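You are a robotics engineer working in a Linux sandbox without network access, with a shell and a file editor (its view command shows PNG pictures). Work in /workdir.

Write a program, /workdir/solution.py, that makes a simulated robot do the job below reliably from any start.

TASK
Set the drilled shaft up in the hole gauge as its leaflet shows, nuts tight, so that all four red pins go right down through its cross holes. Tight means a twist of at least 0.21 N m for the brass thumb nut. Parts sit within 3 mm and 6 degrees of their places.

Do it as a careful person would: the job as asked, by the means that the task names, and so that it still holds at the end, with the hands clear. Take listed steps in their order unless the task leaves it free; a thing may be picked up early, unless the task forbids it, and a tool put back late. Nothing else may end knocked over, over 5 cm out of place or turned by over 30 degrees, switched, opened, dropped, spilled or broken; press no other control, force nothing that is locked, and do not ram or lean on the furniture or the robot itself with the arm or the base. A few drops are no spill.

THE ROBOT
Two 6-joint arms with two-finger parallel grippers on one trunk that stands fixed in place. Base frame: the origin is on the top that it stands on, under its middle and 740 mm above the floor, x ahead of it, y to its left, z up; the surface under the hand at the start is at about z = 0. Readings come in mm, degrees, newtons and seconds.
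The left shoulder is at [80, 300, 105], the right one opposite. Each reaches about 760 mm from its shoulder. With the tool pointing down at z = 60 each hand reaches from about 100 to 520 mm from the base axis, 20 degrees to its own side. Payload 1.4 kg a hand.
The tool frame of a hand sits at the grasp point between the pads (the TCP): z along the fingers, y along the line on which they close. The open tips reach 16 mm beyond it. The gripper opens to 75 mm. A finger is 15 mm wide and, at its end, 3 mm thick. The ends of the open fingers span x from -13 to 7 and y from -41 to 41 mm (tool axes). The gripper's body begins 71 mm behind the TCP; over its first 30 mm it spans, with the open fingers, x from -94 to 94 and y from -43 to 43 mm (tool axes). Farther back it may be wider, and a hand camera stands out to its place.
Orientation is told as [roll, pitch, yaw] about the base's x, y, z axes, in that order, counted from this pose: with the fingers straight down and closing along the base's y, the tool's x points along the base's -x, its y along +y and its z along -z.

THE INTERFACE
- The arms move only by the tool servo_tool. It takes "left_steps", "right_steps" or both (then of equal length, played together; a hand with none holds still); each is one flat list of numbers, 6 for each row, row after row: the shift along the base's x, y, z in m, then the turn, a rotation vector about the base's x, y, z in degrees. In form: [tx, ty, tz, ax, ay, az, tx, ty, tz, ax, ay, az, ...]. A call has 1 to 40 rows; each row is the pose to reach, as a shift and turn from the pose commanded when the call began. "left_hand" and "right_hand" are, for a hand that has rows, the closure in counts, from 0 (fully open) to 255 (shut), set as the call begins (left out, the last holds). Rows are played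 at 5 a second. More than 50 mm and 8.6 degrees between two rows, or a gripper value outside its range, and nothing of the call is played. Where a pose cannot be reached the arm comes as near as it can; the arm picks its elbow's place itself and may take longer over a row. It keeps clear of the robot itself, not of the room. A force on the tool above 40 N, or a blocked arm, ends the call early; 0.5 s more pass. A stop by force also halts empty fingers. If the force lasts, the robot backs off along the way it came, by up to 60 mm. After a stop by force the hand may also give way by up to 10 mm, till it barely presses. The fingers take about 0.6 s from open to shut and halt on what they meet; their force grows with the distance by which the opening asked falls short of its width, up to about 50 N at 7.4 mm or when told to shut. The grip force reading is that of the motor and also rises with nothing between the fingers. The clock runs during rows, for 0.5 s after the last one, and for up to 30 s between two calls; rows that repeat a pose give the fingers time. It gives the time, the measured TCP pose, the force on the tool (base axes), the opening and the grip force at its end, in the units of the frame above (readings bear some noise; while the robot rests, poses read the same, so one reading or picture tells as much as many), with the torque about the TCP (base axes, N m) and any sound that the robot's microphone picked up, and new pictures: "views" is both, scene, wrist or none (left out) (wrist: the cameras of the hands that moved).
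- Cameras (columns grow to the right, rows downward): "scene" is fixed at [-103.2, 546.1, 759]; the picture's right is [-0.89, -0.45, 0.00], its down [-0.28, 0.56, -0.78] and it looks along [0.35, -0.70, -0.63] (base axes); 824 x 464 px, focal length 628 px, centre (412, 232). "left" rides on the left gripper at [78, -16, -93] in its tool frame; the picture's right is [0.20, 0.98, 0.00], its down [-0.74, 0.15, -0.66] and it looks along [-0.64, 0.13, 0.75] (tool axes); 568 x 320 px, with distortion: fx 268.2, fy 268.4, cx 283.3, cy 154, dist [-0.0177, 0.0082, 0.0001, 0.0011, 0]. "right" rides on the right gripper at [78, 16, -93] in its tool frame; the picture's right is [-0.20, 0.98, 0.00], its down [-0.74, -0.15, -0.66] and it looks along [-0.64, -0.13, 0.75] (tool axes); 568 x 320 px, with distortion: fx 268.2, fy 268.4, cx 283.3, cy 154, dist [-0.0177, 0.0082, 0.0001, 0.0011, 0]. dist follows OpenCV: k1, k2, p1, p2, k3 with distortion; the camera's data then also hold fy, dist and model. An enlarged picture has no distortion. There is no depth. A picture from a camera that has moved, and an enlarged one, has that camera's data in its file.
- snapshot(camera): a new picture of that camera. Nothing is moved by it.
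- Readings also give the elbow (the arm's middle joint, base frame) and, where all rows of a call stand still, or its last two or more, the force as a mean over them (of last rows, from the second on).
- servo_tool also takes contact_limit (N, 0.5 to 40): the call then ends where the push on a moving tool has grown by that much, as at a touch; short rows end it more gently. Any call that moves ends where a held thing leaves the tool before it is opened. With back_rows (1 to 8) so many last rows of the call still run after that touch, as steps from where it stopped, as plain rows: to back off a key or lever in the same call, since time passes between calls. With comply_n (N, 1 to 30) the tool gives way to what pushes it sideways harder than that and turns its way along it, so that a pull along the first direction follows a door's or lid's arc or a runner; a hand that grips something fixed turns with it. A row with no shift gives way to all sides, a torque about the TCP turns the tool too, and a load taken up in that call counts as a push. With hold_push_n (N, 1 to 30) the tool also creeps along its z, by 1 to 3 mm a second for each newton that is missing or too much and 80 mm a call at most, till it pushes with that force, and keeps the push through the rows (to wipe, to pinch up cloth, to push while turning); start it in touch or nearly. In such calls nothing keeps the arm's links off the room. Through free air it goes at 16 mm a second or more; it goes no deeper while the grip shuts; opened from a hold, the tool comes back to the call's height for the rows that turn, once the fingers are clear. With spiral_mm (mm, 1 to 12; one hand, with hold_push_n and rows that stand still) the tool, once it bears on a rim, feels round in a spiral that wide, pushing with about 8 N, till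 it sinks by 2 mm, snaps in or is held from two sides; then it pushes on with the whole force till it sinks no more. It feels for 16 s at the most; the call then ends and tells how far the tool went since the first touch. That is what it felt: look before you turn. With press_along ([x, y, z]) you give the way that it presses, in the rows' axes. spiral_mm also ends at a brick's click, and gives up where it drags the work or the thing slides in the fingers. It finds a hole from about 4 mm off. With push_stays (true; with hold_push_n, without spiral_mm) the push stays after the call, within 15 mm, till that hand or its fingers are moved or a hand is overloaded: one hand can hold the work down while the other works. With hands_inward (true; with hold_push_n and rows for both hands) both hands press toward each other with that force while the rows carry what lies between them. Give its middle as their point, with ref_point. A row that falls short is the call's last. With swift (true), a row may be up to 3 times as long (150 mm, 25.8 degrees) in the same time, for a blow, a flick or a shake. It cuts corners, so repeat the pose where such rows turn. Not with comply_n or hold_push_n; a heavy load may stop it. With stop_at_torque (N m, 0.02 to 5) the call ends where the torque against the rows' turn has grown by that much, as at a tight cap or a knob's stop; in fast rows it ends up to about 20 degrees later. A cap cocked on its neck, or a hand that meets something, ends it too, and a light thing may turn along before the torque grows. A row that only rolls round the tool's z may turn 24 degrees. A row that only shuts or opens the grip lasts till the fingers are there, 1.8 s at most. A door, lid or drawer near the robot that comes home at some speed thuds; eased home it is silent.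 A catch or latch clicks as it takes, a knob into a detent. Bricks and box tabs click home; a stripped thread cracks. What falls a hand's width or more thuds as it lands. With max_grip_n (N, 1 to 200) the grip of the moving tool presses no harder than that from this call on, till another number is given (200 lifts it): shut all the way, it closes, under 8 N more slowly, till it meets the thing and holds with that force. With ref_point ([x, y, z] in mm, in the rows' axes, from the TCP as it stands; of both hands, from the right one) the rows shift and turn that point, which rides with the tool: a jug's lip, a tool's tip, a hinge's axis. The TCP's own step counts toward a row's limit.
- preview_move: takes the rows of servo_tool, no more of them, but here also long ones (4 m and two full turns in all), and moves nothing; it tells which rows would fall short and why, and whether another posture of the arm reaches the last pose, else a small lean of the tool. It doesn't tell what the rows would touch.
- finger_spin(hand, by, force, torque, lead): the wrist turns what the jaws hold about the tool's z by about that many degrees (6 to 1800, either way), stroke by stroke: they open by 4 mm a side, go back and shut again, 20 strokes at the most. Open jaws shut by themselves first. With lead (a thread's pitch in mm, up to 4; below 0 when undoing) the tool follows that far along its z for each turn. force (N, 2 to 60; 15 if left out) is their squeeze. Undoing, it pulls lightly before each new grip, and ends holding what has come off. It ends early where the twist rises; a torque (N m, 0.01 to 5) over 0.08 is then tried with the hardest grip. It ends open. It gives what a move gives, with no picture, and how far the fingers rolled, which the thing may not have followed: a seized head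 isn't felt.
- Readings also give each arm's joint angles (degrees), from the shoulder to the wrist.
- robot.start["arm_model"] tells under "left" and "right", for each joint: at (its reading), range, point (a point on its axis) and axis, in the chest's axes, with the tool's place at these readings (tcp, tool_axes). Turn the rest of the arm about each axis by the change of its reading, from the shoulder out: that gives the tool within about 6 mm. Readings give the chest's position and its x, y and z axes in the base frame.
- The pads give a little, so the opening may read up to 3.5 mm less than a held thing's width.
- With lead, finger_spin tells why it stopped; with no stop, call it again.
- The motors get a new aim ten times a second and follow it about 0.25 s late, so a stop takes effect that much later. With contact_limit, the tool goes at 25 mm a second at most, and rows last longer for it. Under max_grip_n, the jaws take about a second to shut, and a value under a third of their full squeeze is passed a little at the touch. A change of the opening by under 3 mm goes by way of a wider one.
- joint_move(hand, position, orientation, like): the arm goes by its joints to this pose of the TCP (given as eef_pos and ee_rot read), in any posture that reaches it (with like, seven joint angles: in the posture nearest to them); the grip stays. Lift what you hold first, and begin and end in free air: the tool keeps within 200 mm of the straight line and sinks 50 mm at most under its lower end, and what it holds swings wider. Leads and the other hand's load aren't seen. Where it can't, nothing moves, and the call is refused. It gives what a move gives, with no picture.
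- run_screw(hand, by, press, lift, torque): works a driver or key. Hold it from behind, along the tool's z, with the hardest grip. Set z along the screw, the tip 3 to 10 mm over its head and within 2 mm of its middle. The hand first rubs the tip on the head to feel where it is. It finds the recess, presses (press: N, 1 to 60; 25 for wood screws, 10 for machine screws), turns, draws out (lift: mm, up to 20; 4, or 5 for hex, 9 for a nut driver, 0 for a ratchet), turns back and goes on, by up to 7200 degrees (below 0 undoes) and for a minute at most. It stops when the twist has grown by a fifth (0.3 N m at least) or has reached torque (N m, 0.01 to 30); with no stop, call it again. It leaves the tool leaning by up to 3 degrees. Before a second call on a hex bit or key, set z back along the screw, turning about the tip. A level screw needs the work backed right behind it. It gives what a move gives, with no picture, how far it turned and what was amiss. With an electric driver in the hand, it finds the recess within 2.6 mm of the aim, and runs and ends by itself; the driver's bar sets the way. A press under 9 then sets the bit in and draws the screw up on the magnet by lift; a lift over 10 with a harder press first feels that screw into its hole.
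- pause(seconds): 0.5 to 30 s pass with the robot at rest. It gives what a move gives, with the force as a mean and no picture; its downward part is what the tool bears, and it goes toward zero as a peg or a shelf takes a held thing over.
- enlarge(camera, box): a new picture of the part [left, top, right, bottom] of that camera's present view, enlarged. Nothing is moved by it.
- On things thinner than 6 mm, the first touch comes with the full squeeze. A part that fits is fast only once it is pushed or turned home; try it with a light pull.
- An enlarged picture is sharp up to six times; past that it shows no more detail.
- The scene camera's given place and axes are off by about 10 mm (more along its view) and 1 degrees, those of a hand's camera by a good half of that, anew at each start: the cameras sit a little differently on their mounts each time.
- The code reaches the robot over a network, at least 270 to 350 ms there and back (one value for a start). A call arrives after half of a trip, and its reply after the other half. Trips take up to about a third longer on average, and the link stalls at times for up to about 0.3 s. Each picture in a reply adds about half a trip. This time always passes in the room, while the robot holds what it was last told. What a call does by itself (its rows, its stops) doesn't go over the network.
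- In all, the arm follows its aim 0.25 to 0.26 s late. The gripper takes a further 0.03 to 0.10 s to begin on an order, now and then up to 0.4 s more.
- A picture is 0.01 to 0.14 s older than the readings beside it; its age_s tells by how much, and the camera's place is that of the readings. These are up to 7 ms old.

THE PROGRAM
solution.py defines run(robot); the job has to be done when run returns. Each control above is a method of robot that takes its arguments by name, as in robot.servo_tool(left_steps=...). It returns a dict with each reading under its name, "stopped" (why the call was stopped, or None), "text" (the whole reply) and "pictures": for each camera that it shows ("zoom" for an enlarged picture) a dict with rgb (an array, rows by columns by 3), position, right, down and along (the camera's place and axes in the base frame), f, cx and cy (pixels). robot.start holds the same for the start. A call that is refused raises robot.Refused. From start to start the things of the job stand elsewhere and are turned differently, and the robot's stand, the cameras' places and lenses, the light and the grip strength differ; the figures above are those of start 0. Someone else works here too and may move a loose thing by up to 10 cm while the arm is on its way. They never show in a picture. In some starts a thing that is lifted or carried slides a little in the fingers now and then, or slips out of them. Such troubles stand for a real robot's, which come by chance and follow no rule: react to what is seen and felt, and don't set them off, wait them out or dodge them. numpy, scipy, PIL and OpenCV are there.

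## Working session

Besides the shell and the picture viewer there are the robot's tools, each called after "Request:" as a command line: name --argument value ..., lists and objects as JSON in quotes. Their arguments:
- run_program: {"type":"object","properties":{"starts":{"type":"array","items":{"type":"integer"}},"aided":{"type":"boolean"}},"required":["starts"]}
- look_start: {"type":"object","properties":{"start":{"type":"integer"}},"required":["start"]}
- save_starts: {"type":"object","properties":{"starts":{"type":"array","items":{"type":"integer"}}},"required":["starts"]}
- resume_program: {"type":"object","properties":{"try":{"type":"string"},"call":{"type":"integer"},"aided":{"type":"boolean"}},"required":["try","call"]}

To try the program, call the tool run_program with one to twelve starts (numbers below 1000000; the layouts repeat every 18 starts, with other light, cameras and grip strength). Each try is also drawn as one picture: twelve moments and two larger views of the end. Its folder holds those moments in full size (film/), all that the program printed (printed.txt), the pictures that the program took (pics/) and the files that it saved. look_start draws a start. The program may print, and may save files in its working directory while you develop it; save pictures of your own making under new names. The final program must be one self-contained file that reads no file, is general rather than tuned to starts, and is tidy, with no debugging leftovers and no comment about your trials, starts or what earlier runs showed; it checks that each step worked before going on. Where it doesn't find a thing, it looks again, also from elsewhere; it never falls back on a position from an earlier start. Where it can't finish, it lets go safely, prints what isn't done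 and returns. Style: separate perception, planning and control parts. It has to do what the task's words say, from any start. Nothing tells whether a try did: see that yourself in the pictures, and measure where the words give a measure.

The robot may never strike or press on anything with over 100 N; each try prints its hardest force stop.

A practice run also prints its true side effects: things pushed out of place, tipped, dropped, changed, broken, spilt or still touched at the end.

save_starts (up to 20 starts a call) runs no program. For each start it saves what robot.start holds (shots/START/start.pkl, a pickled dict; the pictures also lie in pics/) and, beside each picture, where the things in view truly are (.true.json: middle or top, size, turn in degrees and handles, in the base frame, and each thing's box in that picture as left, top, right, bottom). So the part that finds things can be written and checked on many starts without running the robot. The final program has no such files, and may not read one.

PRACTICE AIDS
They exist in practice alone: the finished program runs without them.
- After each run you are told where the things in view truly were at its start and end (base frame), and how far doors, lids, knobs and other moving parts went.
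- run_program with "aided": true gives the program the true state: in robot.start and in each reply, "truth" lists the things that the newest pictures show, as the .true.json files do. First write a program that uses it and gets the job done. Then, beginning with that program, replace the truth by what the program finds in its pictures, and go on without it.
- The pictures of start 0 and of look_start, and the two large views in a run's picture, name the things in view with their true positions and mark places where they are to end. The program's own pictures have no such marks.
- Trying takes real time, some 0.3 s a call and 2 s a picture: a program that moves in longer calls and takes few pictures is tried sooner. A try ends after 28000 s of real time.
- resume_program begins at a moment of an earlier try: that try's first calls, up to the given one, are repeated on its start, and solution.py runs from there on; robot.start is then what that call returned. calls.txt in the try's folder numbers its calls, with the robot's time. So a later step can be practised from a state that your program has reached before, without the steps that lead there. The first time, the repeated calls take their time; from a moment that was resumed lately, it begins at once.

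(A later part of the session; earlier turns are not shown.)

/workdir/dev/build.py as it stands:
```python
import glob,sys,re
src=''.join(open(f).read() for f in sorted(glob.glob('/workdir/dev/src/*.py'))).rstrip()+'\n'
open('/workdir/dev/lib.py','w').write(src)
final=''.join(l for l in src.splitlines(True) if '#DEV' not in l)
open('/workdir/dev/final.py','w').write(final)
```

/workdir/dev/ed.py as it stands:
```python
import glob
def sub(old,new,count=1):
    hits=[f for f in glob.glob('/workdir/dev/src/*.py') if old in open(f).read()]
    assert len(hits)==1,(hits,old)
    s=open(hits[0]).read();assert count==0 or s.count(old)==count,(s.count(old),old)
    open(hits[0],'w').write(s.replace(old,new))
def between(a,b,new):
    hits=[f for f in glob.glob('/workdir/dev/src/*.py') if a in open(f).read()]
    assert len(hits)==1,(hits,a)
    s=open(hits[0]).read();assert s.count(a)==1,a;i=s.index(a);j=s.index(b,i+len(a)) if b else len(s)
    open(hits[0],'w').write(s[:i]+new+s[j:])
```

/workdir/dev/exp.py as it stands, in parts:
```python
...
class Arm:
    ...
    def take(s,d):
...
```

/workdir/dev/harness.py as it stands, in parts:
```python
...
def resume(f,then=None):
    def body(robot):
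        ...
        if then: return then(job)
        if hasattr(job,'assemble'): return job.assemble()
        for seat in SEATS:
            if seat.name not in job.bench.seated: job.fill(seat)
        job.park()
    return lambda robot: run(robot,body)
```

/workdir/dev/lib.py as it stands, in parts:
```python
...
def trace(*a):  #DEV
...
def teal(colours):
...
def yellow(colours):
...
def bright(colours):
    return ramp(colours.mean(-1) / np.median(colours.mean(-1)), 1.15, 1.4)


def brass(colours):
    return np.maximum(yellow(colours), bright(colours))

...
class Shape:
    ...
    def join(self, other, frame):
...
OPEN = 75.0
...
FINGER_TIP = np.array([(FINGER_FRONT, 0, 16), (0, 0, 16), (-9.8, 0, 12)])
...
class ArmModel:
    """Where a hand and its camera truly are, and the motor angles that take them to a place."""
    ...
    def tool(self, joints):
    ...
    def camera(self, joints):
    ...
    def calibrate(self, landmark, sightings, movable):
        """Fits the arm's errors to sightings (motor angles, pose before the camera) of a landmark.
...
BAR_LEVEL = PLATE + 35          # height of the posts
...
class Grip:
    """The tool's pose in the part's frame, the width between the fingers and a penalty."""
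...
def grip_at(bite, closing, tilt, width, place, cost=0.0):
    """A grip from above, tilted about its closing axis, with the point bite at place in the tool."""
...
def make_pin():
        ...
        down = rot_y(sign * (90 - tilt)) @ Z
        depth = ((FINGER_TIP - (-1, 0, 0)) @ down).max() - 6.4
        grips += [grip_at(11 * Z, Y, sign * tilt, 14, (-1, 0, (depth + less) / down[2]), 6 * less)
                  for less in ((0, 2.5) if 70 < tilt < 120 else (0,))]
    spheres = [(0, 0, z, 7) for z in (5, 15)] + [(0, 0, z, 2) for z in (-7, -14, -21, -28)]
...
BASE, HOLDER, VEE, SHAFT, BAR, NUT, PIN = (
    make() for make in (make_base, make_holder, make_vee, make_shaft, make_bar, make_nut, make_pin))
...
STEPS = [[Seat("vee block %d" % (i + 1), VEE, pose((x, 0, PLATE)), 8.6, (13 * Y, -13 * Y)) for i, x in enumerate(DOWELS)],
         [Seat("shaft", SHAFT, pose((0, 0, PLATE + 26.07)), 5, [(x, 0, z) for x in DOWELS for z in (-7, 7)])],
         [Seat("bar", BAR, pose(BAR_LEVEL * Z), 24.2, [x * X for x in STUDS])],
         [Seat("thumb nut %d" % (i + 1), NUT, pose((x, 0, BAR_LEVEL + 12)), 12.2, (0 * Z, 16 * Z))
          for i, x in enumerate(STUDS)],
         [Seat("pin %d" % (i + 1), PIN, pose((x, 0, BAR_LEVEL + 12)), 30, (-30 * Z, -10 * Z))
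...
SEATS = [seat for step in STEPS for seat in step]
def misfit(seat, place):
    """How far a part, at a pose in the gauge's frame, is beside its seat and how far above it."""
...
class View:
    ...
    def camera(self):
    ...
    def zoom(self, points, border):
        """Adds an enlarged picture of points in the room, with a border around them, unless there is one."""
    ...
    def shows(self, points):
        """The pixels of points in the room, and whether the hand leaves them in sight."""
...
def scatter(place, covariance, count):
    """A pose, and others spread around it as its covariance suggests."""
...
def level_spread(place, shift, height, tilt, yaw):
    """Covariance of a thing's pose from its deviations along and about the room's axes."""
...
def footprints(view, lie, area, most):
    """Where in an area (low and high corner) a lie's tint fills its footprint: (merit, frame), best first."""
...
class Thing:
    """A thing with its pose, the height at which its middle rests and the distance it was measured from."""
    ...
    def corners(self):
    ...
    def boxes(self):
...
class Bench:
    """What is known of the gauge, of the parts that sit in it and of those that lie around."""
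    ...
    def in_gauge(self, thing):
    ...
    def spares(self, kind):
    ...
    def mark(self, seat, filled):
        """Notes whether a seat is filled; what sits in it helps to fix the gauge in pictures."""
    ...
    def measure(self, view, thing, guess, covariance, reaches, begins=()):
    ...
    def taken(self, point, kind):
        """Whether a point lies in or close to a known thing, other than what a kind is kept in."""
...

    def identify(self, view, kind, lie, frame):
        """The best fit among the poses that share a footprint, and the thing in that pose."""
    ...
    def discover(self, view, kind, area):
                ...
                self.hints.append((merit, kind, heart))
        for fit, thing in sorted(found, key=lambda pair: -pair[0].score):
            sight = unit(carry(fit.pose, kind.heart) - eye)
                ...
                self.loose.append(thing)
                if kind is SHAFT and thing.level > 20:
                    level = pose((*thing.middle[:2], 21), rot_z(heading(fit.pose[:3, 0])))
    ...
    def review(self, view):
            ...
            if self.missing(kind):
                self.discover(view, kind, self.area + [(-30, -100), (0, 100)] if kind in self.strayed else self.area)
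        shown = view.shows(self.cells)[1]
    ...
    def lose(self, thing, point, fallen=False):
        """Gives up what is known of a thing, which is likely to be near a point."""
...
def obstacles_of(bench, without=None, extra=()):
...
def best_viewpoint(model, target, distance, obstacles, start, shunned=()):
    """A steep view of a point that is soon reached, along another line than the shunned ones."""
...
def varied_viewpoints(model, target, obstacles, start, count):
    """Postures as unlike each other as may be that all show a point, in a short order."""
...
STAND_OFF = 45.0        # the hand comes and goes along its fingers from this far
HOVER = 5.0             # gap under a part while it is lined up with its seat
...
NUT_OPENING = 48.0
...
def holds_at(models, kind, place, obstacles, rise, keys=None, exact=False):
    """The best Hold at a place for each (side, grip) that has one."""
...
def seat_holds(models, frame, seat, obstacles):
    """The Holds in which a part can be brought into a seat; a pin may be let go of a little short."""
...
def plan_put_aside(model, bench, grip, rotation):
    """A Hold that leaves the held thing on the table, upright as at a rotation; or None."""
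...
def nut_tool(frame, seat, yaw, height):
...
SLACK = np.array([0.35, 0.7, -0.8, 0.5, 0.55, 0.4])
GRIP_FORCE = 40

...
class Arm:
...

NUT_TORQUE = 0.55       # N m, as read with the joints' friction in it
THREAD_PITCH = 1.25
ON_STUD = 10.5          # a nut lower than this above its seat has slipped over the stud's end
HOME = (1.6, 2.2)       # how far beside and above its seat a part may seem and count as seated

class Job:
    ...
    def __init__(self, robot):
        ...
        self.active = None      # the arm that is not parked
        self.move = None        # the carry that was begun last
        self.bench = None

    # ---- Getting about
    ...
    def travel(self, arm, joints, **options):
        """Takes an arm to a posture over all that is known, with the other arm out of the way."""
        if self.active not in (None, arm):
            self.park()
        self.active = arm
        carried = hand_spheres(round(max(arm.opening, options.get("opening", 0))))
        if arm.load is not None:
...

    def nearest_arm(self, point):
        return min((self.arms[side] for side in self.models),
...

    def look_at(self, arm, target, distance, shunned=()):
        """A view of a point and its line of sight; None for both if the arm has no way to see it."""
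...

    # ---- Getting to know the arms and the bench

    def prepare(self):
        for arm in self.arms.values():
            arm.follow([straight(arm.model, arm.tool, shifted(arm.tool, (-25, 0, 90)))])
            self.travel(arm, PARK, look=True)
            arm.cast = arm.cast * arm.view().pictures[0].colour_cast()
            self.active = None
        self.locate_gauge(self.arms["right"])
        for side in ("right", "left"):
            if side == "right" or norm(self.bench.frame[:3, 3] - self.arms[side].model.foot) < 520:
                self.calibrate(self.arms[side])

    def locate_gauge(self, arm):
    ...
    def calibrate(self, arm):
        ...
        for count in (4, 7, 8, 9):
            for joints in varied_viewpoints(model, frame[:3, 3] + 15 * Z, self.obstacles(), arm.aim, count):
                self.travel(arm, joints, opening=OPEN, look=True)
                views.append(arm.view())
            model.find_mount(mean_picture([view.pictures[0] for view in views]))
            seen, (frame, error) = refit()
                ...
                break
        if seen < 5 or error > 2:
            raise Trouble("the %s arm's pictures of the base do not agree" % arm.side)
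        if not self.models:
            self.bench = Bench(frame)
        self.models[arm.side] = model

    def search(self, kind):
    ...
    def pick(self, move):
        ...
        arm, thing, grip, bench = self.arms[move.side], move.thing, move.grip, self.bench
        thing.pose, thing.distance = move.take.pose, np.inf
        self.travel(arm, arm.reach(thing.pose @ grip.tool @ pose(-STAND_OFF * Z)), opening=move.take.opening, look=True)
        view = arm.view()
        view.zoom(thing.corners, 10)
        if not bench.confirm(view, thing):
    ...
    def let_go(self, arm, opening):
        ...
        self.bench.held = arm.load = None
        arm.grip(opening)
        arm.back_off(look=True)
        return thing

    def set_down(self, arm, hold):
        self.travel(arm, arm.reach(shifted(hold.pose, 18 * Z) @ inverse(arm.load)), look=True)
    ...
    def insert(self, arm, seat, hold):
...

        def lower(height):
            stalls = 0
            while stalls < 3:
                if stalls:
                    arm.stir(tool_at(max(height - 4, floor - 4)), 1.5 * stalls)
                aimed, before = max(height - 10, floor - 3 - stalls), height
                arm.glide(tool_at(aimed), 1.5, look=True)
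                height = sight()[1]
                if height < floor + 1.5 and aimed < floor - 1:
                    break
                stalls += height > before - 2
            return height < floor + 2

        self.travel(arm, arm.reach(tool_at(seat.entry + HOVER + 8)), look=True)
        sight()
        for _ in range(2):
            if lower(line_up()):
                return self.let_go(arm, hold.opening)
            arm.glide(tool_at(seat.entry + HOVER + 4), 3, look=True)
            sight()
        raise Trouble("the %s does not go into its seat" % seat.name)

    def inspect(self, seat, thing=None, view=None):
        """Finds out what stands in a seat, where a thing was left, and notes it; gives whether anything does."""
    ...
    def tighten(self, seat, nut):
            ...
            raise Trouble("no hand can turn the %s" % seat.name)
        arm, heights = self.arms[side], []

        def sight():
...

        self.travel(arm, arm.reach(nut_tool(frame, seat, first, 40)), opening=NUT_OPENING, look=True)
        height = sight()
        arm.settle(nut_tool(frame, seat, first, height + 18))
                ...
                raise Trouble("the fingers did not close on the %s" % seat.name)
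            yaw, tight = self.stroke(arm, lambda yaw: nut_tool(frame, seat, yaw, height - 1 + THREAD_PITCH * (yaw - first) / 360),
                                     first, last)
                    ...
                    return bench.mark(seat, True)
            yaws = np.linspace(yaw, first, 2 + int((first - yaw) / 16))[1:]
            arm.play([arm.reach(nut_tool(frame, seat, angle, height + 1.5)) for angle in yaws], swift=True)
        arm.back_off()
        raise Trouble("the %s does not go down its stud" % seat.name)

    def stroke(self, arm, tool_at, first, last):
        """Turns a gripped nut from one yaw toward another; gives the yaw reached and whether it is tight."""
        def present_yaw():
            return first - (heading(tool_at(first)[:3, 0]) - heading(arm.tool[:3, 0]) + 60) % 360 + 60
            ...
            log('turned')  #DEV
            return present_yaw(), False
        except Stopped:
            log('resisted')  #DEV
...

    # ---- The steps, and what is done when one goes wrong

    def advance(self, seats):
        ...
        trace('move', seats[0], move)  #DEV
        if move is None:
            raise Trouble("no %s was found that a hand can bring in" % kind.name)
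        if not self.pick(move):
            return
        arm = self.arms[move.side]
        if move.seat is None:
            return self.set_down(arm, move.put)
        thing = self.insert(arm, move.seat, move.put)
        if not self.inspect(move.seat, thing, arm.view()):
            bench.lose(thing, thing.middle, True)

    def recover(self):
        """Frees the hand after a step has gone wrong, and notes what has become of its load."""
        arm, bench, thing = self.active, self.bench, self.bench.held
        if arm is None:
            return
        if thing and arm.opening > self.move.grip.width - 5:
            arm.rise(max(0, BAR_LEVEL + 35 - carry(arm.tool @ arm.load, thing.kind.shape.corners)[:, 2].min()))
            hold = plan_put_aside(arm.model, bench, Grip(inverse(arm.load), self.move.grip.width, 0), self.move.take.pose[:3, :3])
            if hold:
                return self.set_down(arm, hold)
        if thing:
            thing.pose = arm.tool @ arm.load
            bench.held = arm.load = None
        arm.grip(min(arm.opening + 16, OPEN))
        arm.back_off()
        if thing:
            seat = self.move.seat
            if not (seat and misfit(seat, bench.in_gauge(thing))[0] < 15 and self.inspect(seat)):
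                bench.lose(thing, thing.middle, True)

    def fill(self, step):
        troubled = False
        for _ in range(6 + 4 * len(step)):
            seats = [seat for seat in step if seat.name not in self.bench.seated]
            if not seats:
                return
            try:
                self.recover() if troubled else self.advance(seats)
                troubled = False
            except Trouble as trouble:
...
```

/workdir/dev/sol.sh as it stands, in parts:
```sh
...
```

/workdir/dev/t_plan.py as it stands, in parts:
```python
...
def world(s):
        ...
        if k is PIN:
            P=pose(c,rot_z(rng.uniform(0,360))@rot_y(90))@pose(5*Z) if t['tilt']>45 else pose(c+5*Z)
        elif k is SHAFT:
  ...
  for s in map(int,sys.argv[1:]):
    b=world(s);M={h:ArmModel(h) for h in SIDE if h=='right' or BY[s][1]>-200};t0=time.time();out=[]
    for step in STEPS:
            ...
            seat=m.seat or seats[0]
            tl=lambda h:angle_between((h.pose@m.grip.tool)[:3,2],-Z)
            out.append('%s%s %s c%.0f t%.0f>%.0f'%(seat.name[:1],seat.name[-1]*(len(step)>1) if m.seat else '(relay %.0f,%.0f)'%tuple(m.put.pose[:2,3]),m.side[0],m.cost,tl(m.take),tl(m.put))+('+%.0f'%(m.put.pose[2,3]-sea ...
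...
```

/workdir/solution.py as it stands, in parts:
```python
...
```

```bash
cd /workdir/dev; python3 - <<'E'
from ed import *
sub('''        depth = ((FINGER_TIP - (-1, 0, 0)) @ down).max() - 6.4
        grips += [grip_at(11 * Z, Y, sign * tilt, 14, (-1, 0, (depth + less) / down[2]), 6 * less)
''','''        side = (3 * down[0] - 1) * X
        depth = ((FINGER_TIP - side) @ down).max() - 6.4
        grips += [grip_at(11 * Z, Y, sign * tilt, 14, side + (depth + less) / down[2] * Z, 6 * less)
''')
sub('PLATE + 26.07)), 5,','PLATE + 26.07)), 12,')
sub('GRIP_FORCE = 40','GRIP_FORCE = 60')
sub('''    return np.maximum(yellow(colours), bright(colours))''','''    return np.maximum(yellow(colours), bright(colours))''')
sub('''    return ramp(colours.mean(-1) / np.median(colours.mean(-1)), 1.15, 1.4)''','''    return ramp(colours.mean(-1) / np.median(colours.mean(-1)), 1.15, 1.4) * (1 - teal(colours))''')
# ---- fallen things on other things, or aslant
between('''    def identify(self''','''        for fit, thing in sorted(found''','''    def haunts(self, kind):
        """The lies in which a kind is sought, each with its area; what has fallen may lie on other things."""
        area = self.area + np.multiply([(-30, -100), (0, 100)], kind in self.strayed)
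        haunts = [(lie, area) for lie in kind.lies if kind in self.upset or not lie.fallen]
        for thing in self.things if kind in self.upset and kind is not HOLDER else ():
            if thing.kind in (BASE, HOLDER):
                top, outline = thing.kind.boxes[0][1][2], thing.corners[:, :2]
                haunts += [(lie._replace(level=lie.level + top, poses=[shifted(place, top * Z) for place in lie.poses]),
                            (outline.min(0), outline.max(0))) for lie in kind.lies if lie.level < 24]
        return haunts

    def identify(self, view, kind, lie, frame):
        """The best fit among the poses that share a footprint, and the thing in that pose."""
        things = [Thing(kind, frame @ place) for place in lie.poses]
        view.zoom(np.vstack([thing.corners for thing in things]), 5)
        spreads = [level_spread(thing.pose, 5, 1.5, 2, 3 if kind.size > 50 else 10) for thing in things]
        rough = [self.measure(view, thing, thing.pose, covariance, (6, 3, 1.5)) for thing, covariance in zip(things, spreads)]
        best = int(np.argmax([fit.support for fit in rough]))
        thing, begins = things[best], scatter(rough[best].pose, spreads[best] / 3, 16 * (kind is SHAFT))
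        fit = self.measure(view, thing, thing.pose, spreads[best], (2, 1.5, 1, 0.6), begins)
        if kind in self.upset and 0.4 < fit.score < 0.85:
            covariance = level_spread(fit.pose, 5, 7, 6 if kind.size > 50 else 18, 3 if kind.size > 50 else 12)
            aslant = self.measure(view, thing, fit.pose, covariance, (5, 2.5, 1.2, 0.6), scatter(fit.pose, covariance, 30))
            if aslant.score > max(fit.score + 0.08, 0.8) and aslant.support > fit.support:
                fit, thing = aslant, Thing(kind, aslant.pose)
        thing.pose, thing.distance = fit.pose, norm(thing.middle - view.camera[:3, 3])
        return fit, thing

    def discover(self, view, kind):
        """Adds the things of a kind that a view shows well, and notes where it hints at others."""
        eye, found, sights = view.camera[:3, 3], [], []
        for lie, area in self.haunts(kind):
            for merit, frame in footprints(view, lie, area, kind.count + 1):
                heart = frame[:3, 3] + lie.level * Z
                if self.taken(heart, kind):
                    continue
                outline = heart + 0.8 * np.array([(1, 0), (-1, 0), (0, 1), (0, -1)]) * lie.footprint @ frame[:3, :2].T
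                if norm(heart - eye) < 400 and merit > 0.35 and view.shows(outline)[1].all():
                    found.append(self.identify(view, kind, lie, frame))
                    trace('cand', kind, view, found[-1][0], merit, frame)  #DEV
                    merit *= found[-1][0].score
                self.hints.append((merit, kind, heart))
''')
sub('''                self.discover(view, kind, self.area + [(-30, -100), (0, 100)] if kind in self.strayed else self.area)''','''                self.discover(view, kind)''')
sub("if kind is SHAFT and thing.level > 20:","if kind is SHAFT and kind not in self.upset:")
sub('''                if kind is SHAFT and kind not in self.upset:''','''                if kind is SHAFT and not self.rest and thing.level > 20:''')
# ---- job
sub('''NUT_TORQUE = 0.55       # N m, as read with the joints' friction in it''','''NUT_TORQUE = (0.40, 0.32)   # N m, as read with the wrist's friction of up to 0.1 in it: wanted, and least''')
sub("HOME = (1.6, 2.2) ","HOME = (1.6, 2.6) ")
sub('''        self.move = None        # the carry that was begun last
''','''        self.move = None        # the carry that was begun last
        self.errand = None      # the tool pose at which the active hand is at work
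''')
between('''    def look_at(self''','''    # ---- Getting to know''','''    def look_from(self, arm, joints):
        """The view from a posture; None if the arm does not get there."""
        try:
            self.travel(arm, joints, opening=OPEN, look=True)
        except Trouble as trouble:
            print("Giving up a viewpoint:", trouble)
            trace('TROUBLE view', str(trouble))  #DEV
            return None
        return arm.view()

    def look_at(self, arm, target, distance, shunned=()):
        """A view of a point and its line of sight; None for what the arm has no way to get."""
        joints, sight = best_viewpoint(arm.model, target, distance, self.obstacles(), arm.aim, shunned)
        return None if joints is None else self.look_from(arm, joints), sight

''')
sub('''        for side in ("right", "left"):
            if side == "right" or norm(self.bench.frame[:3, 3] - self.arms[side].model.foot) < 520:
                self.calibrate(self.arms[side])
''','''        for arm in self.arms.values():
            self.calibrate(arm)
        if not self.models:
            raise Trouble("the hands' pictures of the gauge's base do not agree")
''')
sub('''            for joints in varied_viewpoints(model, frame[:3, 3] + 15 * Z, self.obstacles(), arm.aim, count):
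                self.travel(arm, joints, opening=OPEN, look=True)
                views.append(arm.view())
''','''            postures = varied_viewpoints(model, frame[:3, 3] + 15 * Z, self.obstacles(), arm.aim, count)
            views += filter(None, [self.look_from(arm, joints) for joints in postures])
            if not views:
                return
''')
sub('''        if seen < 5 or error > 2:
            raise Trouble("the %s arm's pictures of the base do not agree" % arm.side)
        if not self.models:
            self.bench = Bench(frame)
        self.models[arm.side] = model
''','''        if seen >= 5 and error < 2:
            self.bench = self.bench if self.models else Bench(frame)
            self.models[arm.side] = model
''')
sub('''        thing.pose, thing.distance = move.take.pose, np.inf
        self.travel(arm, arm.reach(thing.pose @ grip.tool @ pose(-STAND_OFF * Z)), opening=move.take.opening, look=True)
''','''        thing.pose, thing.distance = move.take.pose, np.inf
        self.turn_to(arm, thing.pose @ grip.tool)
        self.travel(arm, arm.reach(self.errand @ pose(-STAND_OFF * Z)), opening=move.take.opening, look=True)
''')
sub('''        if self.active not in (None, arm):
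            self.park()
        self.active = arm
        carried''','''        if self.active not in (None, arm):
            self.park()
        self.active = arm
        carried''')
sub('''    def nearest_arm(''','''    def turn_to(self, arm, errand):
        """Makes an arm the active one, at work at a tool pose."""
        if self.active not in (None, arm):
            self.errand = None
            self.park()
        self.active, self.errand = arm, errand

    def nearest_arm(''')
sub('''        if self.active not in (None, arm):
            self.park()
        self.active = arm
        carried''','''        if self.active is not arm:
            self.turn_to(arm, None)
        carried''')
sub('''        arm.grip(opening)
        arm.back_off(look=True)
        return thing
''','''        arm.grip(opening)
        arm.back_off(look=True)
        self.errand = None
        return thing
''')
between('''        def lower(height):''','''    def inspect(''','''        def lower(height):
            stirs = 0
            while True:
                aimed = max(height - 10, floor - 3.5)
                arm.glide(tool_at(aimed), 1.5, look=True)
                height = sight()[1]
                stalled = height > aimed + 4.5
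                if (height < floor + 1.5 and aimed < floor - 1) or (stalled and stirs == 2):
                    return height
                if stalled:
                    stirs += 1
                    arm.stir(tool_at(height - 2.5), 2 + 1.5 * stirs)

        self.travel(arm, arm.reach(tool_at(seat.entry + HOVER + 8)), look=True)
        sight()
        for _ in range(4):
            if lower(line_up()) < floor + 3:
                return self.let_go(arm, hold.opening)
            arm.glide(tool_at(seat.entry + HOVER + 2), 3, look=True)
            sight()
        raise Trouble("the %s does not go into its seat" % seat.name)

''')
sub('''        arm, heights = self.arms[side], []
''','''        arm, heights, wanted = self.arms[side], [], NUT_TORQUE[0]
''')
sub('''        self.travel(arm, arm.reach(nut_tool(frame, seat, first, 40)), opening=NUT_OPENING, look=True)
''','''        self.turn_to(arm, nut_tool(frame, seat, first, 0))
        self.travel(arm, arm.reach(nut_tool(frame, seat, first, 40)), opening=NUT_OPENING, look=True)
''')
between('''            yaw, tight = self.stroke(''','''            yaws = np.linspace''','''            yaw, twist = self.stroke(arm, lambda yaw: nut_tool(frame, seat, yaw, height - 1 + THREAD_PITCH * (yaw - first) / 360),
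                                     first, last, wanted)
            arm.glide(arm.tool, 2, 0.0, 0)
            arm.grip(NUT_OPENING)
            if twist >= wanted and height < 3:
                arm.back_off(look=True)
                if sight() < HOME[1]:
                    self.errand = None
                    bench.loose.remove(nut)
                    return bench.mark(seat, True)
            if twist:
                wanted = max(wanted - 0.03, NUT_TORQUE[1])
''')
sub('''        arm.back_off()
        raise Trouble("the %s does not go down its stud" % seat.name)''','''        raise Trouble("the %s does not go down its stud" % seat.name)''')
between('''    def stroke(self''','''        def present_yaw''','''    def stroke(self, arm, tool_at, first, last, wanted):
        """Turns a gripped nut from one yaw toward another; gives the yaw reached and the twist that it bore."""
''')
between('''            return present_yaw(), False
        except Stopped:''','''    # ---- The steps''','''            return present_yaw(), 0
        except Stopped:
            log('resisted')  #DEV
        twists = [0, 0, 0]
        for yaw in np.arange(present_yaw(), last, -3)[1:24]:
            arm.play([arm.reach(tool_at(yaw))] * 2)
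            log('twist')  #DEV
            twists = sorted(twists + [arm.reply[arm.side + "_moment"][2]])[-3:]
            if np.mean(twists) >= wanted:
                break
        return present_yaw(), np.mean(twists)

''')
between('''        if move is None:
            raise Trouble("no %s was''',None,'''        if move is None:
            for thing in bench.spares(kind):
                bench.lose(thing, thing.middle, True)
            raise Trouble("no %s was found that a hand can bring in" % kind.name)
        if not self.pick(move):
            self.errand = None
            return
        arm, self.errand = self.arms[move.side], move.put.pose @ move.grip.tool
        if move.seat is None:
            return self.set_down(arm, move.put)
        thing = self.insert(arm, move.seat, move.put)
        if not self.inspect(move.seat, thing, arm.view()):
            bench.lose(thing, thing.middle, True)

    def recover(self):
        """Frees the hand after a step has gone wrong, and notes what has become of its load."""
        arm, bench, thing = self.active, self.bench, self.bench.held
        if self.errand is None:
            return
        gripped = thing is not None and arm.opening > self.move.grip.width - 5
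        if gripped or thing is None:
            arm.model.setbacks.append(self.errand)
        if gripped:
            arm.rise(max(0, BAR_LEVEL + 35 - carry(arm.tool @ arm.load, thing.kind.shape.corners)[:, 2].min()))
            hold = plan_put_aside(arm.model, bench, Grip(inverse(arm.load), self.move.grip.width, 0), self.move.take.pose[:3, :3])
            if hold:
                self.errand = hold.pose @ inverse(arm.load)
                return self.set_down(arm, hold)
        if thing:
            thing.pose = arm.tool @ arm.load
            bench.held = arm.load = None
        self.errand = None
        arm.grip(min(arm.opening + 16, OPEN))
        try:
            arm.back_off()
        finally:
            seat = self.move and self.move.seat
            if thing and not (seat and misfit(seat, bench.in_gauge(thing))[0] < 15 and self.inspect(seat)):
                bench.lose(thing, thing.middle, True)

    def fill(self, step):
        troubled = False
        for _ in range(20 + 6 * len(step)):
            seats = [seat for seat in step if seat.name not in self.bench.seated]
            if not seats and not troubled:
                return
            try:
                self.recover() if troubled else self.advance(seats)
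                troubled = False
            except Trouble as trouble:
                print("Trying again:", trouble)
                trace('TROUBLE', str(trouble))  #DEV
                troubled = True
        raise Trouble("too many tries")

    def assemble(self):
        """Fills all seats in their order, then looks whether the pins are all still right down."""
        for step in STEPS:
            self.fill(step)
        for seat in STEPS[-1]:
            self.inspect(seat)
        self.fill(STEPS[-1])

    def withdraw(self):
        """Puts down what is held and takes the hands clear."""
        for _ in range(3):
            try:
                if self.bench:
                    self.recover()
                return self.park()
            except Trouble as trouble:
                print("While taking the hands clear:", trouble)

    def undone(self):
        return [seat.name for seat in SEATS if not (self.bench and seat.name in self.bench.seated)]


def run(robot):
    job = Job(robot)
    trace('job', job)  #DEV
    try:
        job.prepare()
        job.assemble()
    except Trouble as trouble:
        print("Stopping:", trouble)
    job.withdraw()
    print("Not done: " + ", ".join(job.undone()) if job.undone() else "The shaft is set up, with all four pins down.")
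''')
E
python3 build.py; sed -i 's/Bench.review/Bench.review/' t_plan.py; sed -i "s/M={h:ArmModel(h) for h in SIDE if h=='right' or BY\[s\]\[1\]>-200}/M={h:ArmModel(h) for h in SIDE}/" t_plan.py; (python3 t_plan.py 0 1 2 3 4 5 6 7 8 > /tmp/p1.txt 2>&1 &  python3 t_plan.py 9 10 11 12 13 14 15 16 17 > /tmp/p2.txt 2>&1; wait); cat /tmp/p1.txt /tmp/p2.txt
```

```text
0 51s v1 r c47 t15>15 | v2 r c17 t0>0 | s r c26 t0>0 | b r c13 t0>0 | t1 r c11 t0>0 r240 | t2 r c6 t0>0 r240 | p(relay 75,-600) r c188 t15>15 | p(relay 84,-110) l c186 t15>0 | p(relay 259,-560) r c141 t0>0 | p1 r c86 t35>55+4 | p3 r c90 t35>55+0 | p4 r c81 t35>55+4 | p2 r c35 t0>0+0
1 63s v2 r c15 t0>0 | v1 r c22 t15>15 | s r c35 t15>15 | b r c12 t0>0 | t1 r c12 t0>0 r240 | t2 r c9 t0>0 r235 | p(relay 360,-315) r c124 t0>0 | p(relay 125,-75) l c120 t0>0 | p2 r c70 t35>55+4 | p3 l c68 t35>55+0 | p4 l c47 t15>15+0 | p1 r c52 t15>15+0
2 74s v1 r c47 t30>30 | v2 r c7 t0>0 | s l c28 t0>0 | b r c24 t0>0 | t1 r c5 t0>0 r240 | t2 r c11 t15>15 l235 | p(relay 125,-75) l c189 t0>0 | p(relay 330,-381) r c166 t15>15 | p(relay 125,70) l c125 t10>10 | p2 l c84 t20>70+8 | p3 r c84 t35>55+4 | p4 r c84 t35>55+4 | p1 l c75 t35>55+0
3 39s v1 r c23 t15>15 | v2 r c17 t0>0 | s l c29 t0>0 | b r c12 t0>0 | t1 r c9 t0>0 r240 | t2 r c13 t15>15 l235 | p(relay 150,-50) r c140 t30>30 | p3 l c84 t28>62+4 | p2 l c74 t28>62+4 | p1 l c47 t15>15+0 | p4 l c47 t15>15+0
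4 28s v2 r c29 t0>0 | v1 r c16 t15>15 | s l c31 t0>0 | b r c11 t0>0 | t1 r c4 t0>0 r240 | t2 r c15 t15>15 l235 | p3 l c91 t28>62+4 | p1 l c47 t15>15+0 | p2 l c47 t15>15+0 | p4 l c47 t15>15+0
5 29s v2 l c65 t15>15 | v1 r c20 t15>15 | s l c21 t0>0 | b r c40 t0>0 | t1 r c3 t0>0 r240 | t2 r c9 t15>15 l240 | p4 r c96 t35>55+4 | p1 l c82 t35>55+4 | p2 l c37 t0>0+0 | pin NONE
6 43s v1 r c17 t15>15 | v2 r c12 t0>0 | s l c30 t0>0 | b r c11 t0>0 | t1 r c4 t0>0 r240 | t2 r c10 t15>15 l235 | p(relay 360,-265) r c123 t0>0 | p3 r c71 t35>55+4 | p1 l c47 t15>15+0 | p2 l c47 t15>15+0 | pin NONE
7 41s v1 r c21 t15>15 | v2 r c7 t0>0 | s l c29 t0>0 | b r c12 t0>0 | t1 r c9 t0>0 r240 | t2 r c11 t15>15 l235 | p(relay 125,-75) l c122 t0>0 | p3 l c68 t35>55+0 | p4 l c51 t0>0+0 | p1 l c48 t15>15+0 | p2 r c37 t15>15+0
8 66s v2 r c64 t30>30 | v1 r c16 t15>15 | s r c25 t0>0 | b r c12 t0>0 | t1 r c10 t0>0 r240 | t2 r c6 t0>0 r240 | p(relay 160,-565) r c168 t10>10 | p(relay 235,-140) l c149 t0>0 | p(relay 85,-115) l c143 t0>0 | p4 l c88 t35>55+0 | p1 r c85 t35>55+4 | p3 r c87 t35>55+0 | p2 r c35 t0>0+0
9 43s v2 r c18 t0>0 | v1 r c16 t15>15 | s l c29 t0>0 | b r c11 t0>0 | t1 r c6 t0>0 r240 | t2 r c11 t15>15 l235 | p(relay 360,-265) r c131 t0>0 | p3 r c71 t35>55+4 | p1 l c47 t15>15+0 | p2 l c47 t15>15+0 | p4 l c47 t15>15+0
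10 37s v1 r c59 t15>15 | v2 r c13 t0>0 | s l c21 t0>0 | b r c13 t0>0 | t1 r c4 t0>0 r240 | t2 r c10 t15>15 l235 | p(relay 150,-5) l c300 t30>30 | p4 r c90 t20>70+8 | p3 r c75 t35>55+4 | p2 l c41 t0>0+0 | p1 l c47 t15>15+0
11 28s v2 r c71 t30>30 | v1 r c18 t15>15 | s l c32 t0>0 | b r c14 t0>0 | t1 r c11 t0>0 r240 | t2 r c17 t15>15 l235 | p2 l c105 t20>70+8 | p1 l c47 t15>15+0 | p4 l c47 t15>15+0 | p3 l c49 t15>15+0
12 72s v2 r c19 t0>0 | v1 l c17 t0>0 | s l c21 t0>0 | b r c14 t0>0 | t1 r c7 t0>0 r240 | t2 r c10 t15>15 l235 | p(relay 150,-50) r c145 t30>30 | p(relay 125,70) l c136 t0>0 | p3 l c74 t28>62+4 | p4 r c74 t28>62+4 | p2 l c41 t0>0+0 | p1 l c47 t15>15+0
13 47s v(relay 275,-465) r c104 t45>45 | v1 r c17 t15>15 | v2 r c7 t0>0 | s l c29 t0>0 | b r c11 t0>0 | t1 r c7 t0>0 r240 | t2 r c11 t15>15 l235 | p(relay 125,95) r c125 t0>0 | p3 r c71 t35>55+4 | p1 l c47 t15>15+0 | p2 l c47 t15>15+0 | p4 l c47 t15>15+0
14 29s v1 r c37 t15>15 | v2 r c12 t0>0 | s l c31 t0>0 | b r c11 t0>0 | t1 r c5 t0>0 r240 | t2 r c11 t15>15 l235 | p3 l c87 t28>62+4 | p1 l c47 t15>15+0 | p2 l c47 t15>15+0 | p4 l c47 t15>15+0
15 28s v1 l c25 t15>15 | v2 r c8 t0>0 | s l c33 t0>0 | b r c28 t0>0 | t1 r c10 t0>0 r240 | t2 r c11 t15>15 l235 | p3 r c70 t35>55+4 | p1 l c47 t15>15+0 | p2 l c47 t15>15+0 | p4 l c47 t15>15+0
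16 99s v2 r c15 t0>0 | v1 r c11 t0>0 | s r c24 t0>0 | b r c14 t0>0 | t2 r c5 t0>0 r240 | t1 r c5 t0>0 r240 | p(relay 185,-115) l c213 t18>10 | p(relay 209,-60) l c181 t0>0 | p(relay 84,-85) r c173 t15>15 | p(relay 125,-5) l c139 t15>15 | p4 r c85 t35>55+4 | p1 r c92 t35>55+4 | p3 r c91 t35>55+4 | p2 l c134 t20>70+4
17 35s v1 r c34 t30>30 | v2 r c9 t0>0 | s l c29 t0>0 | b r c10 t0>0 | t2 l c11 t15>15 l235 | t1 r c4 t0>0 r240 | p(relay 150,20) l c120 t0>0 | p2 l c89 t20>70+8 | p3 r c80 t35>55+4 | p4 r c85 t35>55+4 | p1 l c70 t15>15+0
```

```bash
cd /workdir/dev; cat > t_p4.py <<'E'
from t_plan import *
tl=lambda g:round(angle_between(g.tool[:3,2],-Z)*np.sign(-g.tool[0,2]))
for s in map(int,sys.argv[1:]):
    b=world(s);M={h:ArmModel(h) for h in SIDE}
    for st in STEPS[:-1]:
        for seat in st: b.loose.remove(b.spares(seat.kind)[0]);b.mark(seat,True)
    print(s,[(t.kind.name,t.pose[:2,3].round()) for t in b.loose if t.kind is HOLDER],b.rest[0][0][:3,3])
    for t in b.spares(PIN):
        takes=holds_at(M,PIN,t.pose,obstacles_of(b,t),12)
        print(' ',t.pose[:3,3].round(),t.pose[:3,2].round(2),[(s[0],tl(g),round(h.cost)) for (s,g),h in takes.items()][:12])
    for seat in STEPS[-1][::3]:
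        print(' ',seat.name,[(s[0],tl(g),round(h.cost),round(h.pose[2,3]-65)) for (s,g),h in seat_holds(M,b.frame,seat,obstacles_of(b)).items()])
E
python3 t_p4.py 5 6
```

```text
5 [('pin holder', array([261., 190.]))] [384.  157.    4.5]
  [100. 171.   7.] [ 0.34 -0.94  0.  ] [('r', 55, 18), ('r', 62, 13), ('r', 70, 9), ('r', 80, 6), ('r', 80, 6), ('r', 90, 84), ('l', -55, 11), ('l', -62, 12), ('l', -70, 26)]
  [239. 168.  35.] [0. 0. 1.] [('r', -15, 25), ('r', 15, 33), ('r', -30, 46), ('r', 30, 37), ('r', 55, 52), ('r', -55, 81), ('l', 0, 16), ('l', -15, 24), ('l', 15, 19), ('l', -30, 51), ('l', 30, 32), ('l', 55, 49)]
  [302. 140.   7.] [ 0.36 -0.93  0.  ] [('r', 55, 29), ('r', 62, 24), ('r', 70, 22), ('r', 80, 64), ('r', 80, 32), ('r', 90, 156), ('l', -62, 58), ('l', -70, 30), ('l', -80, 12), ('l', -80, 12), ('l', -90, 21), ('l', -90, 21)]
  [311. 233.   7.] [-1.  -0.1  0. ] []
  pin 1 [('r', 0, 19, 0), ('r', -15, 22, 0), ('r', 15, 28, 0), ('r', -30, 37, 0), ('r', 30, 35, 0), ('r', -55, 69, 0), ('r', -62, 109, 0), ('l', 0, 24, 0), ('l', -15, 22, 0), ('l', 15, 29, 0), ('l', -30, 35, 0), ('l', 30, 36, 0), ('r', 55, 69, 4), ('r', -70, 96, 4), ('l', 55, 67, 4), ('l', -55, 71, 4), ('l', -62, 79, 4), ('l', -70, 92, 4)]
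  pin 4 [('r', 0, 25, 0), ('r', -15, 22, 0), ('r', 15, 29, 0), ('r', -30, 36, 0), ('r', 30, 36, 0), ('l', 0, 19, 0), ('l', -15, 23, 0), ('l', 15, 28, 0), ('l', -30, 36, 0), ('l', 30, 36, 0), ('r', 55, 67, 4), ('r', -55, 72, 4), ('r', -62, 80, 4), ('r', -70, 92, 4), ('l', 55, 73, 4), ('l', -55, 72, 4), ('l', -62, 80, 4), ('l', -70, 95, 4)]
6 [('pin holder', array([311., 140.]))] [415.   55.    4.5]
  [122. 122.   7.] [-0.97 -0.24  0.  ] [('r', 55, 148), ('r', 62, 142), ('r', 70, 128), ('r', 80, 31), ('r', 80, 31), ('r', -80, 39), ('r', 90, 7), ('r', 90, 7), ('r', -90, 17), ('r', -90, 17), ('r', 105, 17), ('r', 105, 17)]
  [289. 118.  35.] [0. 0. 1.] [('r', 0, 34), ('r', -15, 24), ('r', 15, 31), ('r', -30, 45), ('r', 30, 36), ('r', 55, 53), ('r', -55, 79), ('r', 62, 91), ('l', 0, 16), ('l', -15, 25), ('l', 15, 24), ('l', -30, 46)]
  [333. 162.  35.] [0. 0. 1.] [('r', 15, 39), ('r', -30, 47), ('r', 30, 44), ('r', 55, 174), ('r', -55, 78), ('l', 0, 15), ('l', -15, 24), ('l', 15, 24), ('l', -30, 45), ('l', 30, 49), ('l', -55, 75)]
  [338.  92.   7.] [-0.55  0.83  0.  ] []
  pin 1 [('r', 0, 19, 0), ('r', -15, 24, 0), ('r', 15, 28, 0), ('r', -30, 39, 0), ('r', 30, 36, 0), ('r', 55, 63, 0), ('r', -55, 72, 0), ('r', -62, 113, 0), ('l', 0, 38, 0), ('l', -15, 22, 0), ('l', 15, 35, 0), ('l', -30, 36, 0), ('l', 30, 37, 0), ('l', 55, 54, 0), ('r', -70, 97, 4), ('l', -55, 71, 4), ('l', 62, 62, 4), ('l', -62, 80, 4), ('l', -70, 90, 4), ('l', 70, 76, 8)]
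  pin 4 [('r', 0, 23, 0), ('r', -15, 23, 0), ('r', 15, 29, 0), ('r', -30, 38, 0), ('r', 30, 36, 0), ('l', 0, 32, 0), ('l', -15, 23, 0), ('l', 15, 29, 0), ('l', -30, 36, 0), ('l', 30, 37, 0), ('l', 55, 60, 0), ('r', 55, 62, 4), ('r', -55, 73, 4), ('r', -62, 81, 4), ('r', -70, 89, 4), ('l', -55, 72, 4), ('l', 62, 63, 4), ('l', -62, 81, 4), ('l', -70, 94, 4), ('r', 62, 78, 8)]
```

```bash
cd /workdir/dev; sed -i "s/rot_z(rng.uniform(0,360))@rot_y(90))@pose(5\*Z) if t\['tilt'\]>45/rot_z(t['yaw']-90)@rot_y(90))@pose(5*Z) if t['tilt']>45/" t_plan.py; python3 - <<'E'
s=open('harness.py').read()
s=s.replace("tl=lambda h:angle_between((h.pose@m.grip.tool)[:3,2],-Z)","tl=lambda h:angle_between((h.pose@m.grip.tool)[:3,2],-Z)*(1 if (h.pose@m.grip.tool)[2,0]>-.05 else -1)")
s=s.replace("        if hasattr(job,'assemble'): return job.assemble()\n        for seat in SEATS:\n            if seat.name not in job.bench.seated: job.fill(seat)\n        job.park()","        job.assemble();job.withdraw();print('undone',job.undone())")
open('harness.py','w').write(s)
E
sed -i 's/tl=lambda h:angle_between((h.pose@m.grip.tool)\[:3,2\],-Z)$/tl=lambda h:angle_between((h.pose@m.grip.tool)[:3,2],-Z)*(1 if (h.pose@m.grip.tool)[2,0]>-.05 else -1)/' t_plan.py; ./sol.sh; cat ../solution.py; python3 -m pyflakes lib.py 2>/dev/null | head
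```

```text
import sys
sys.path.insert(0,'/workdir/dev')
from harness import run
```

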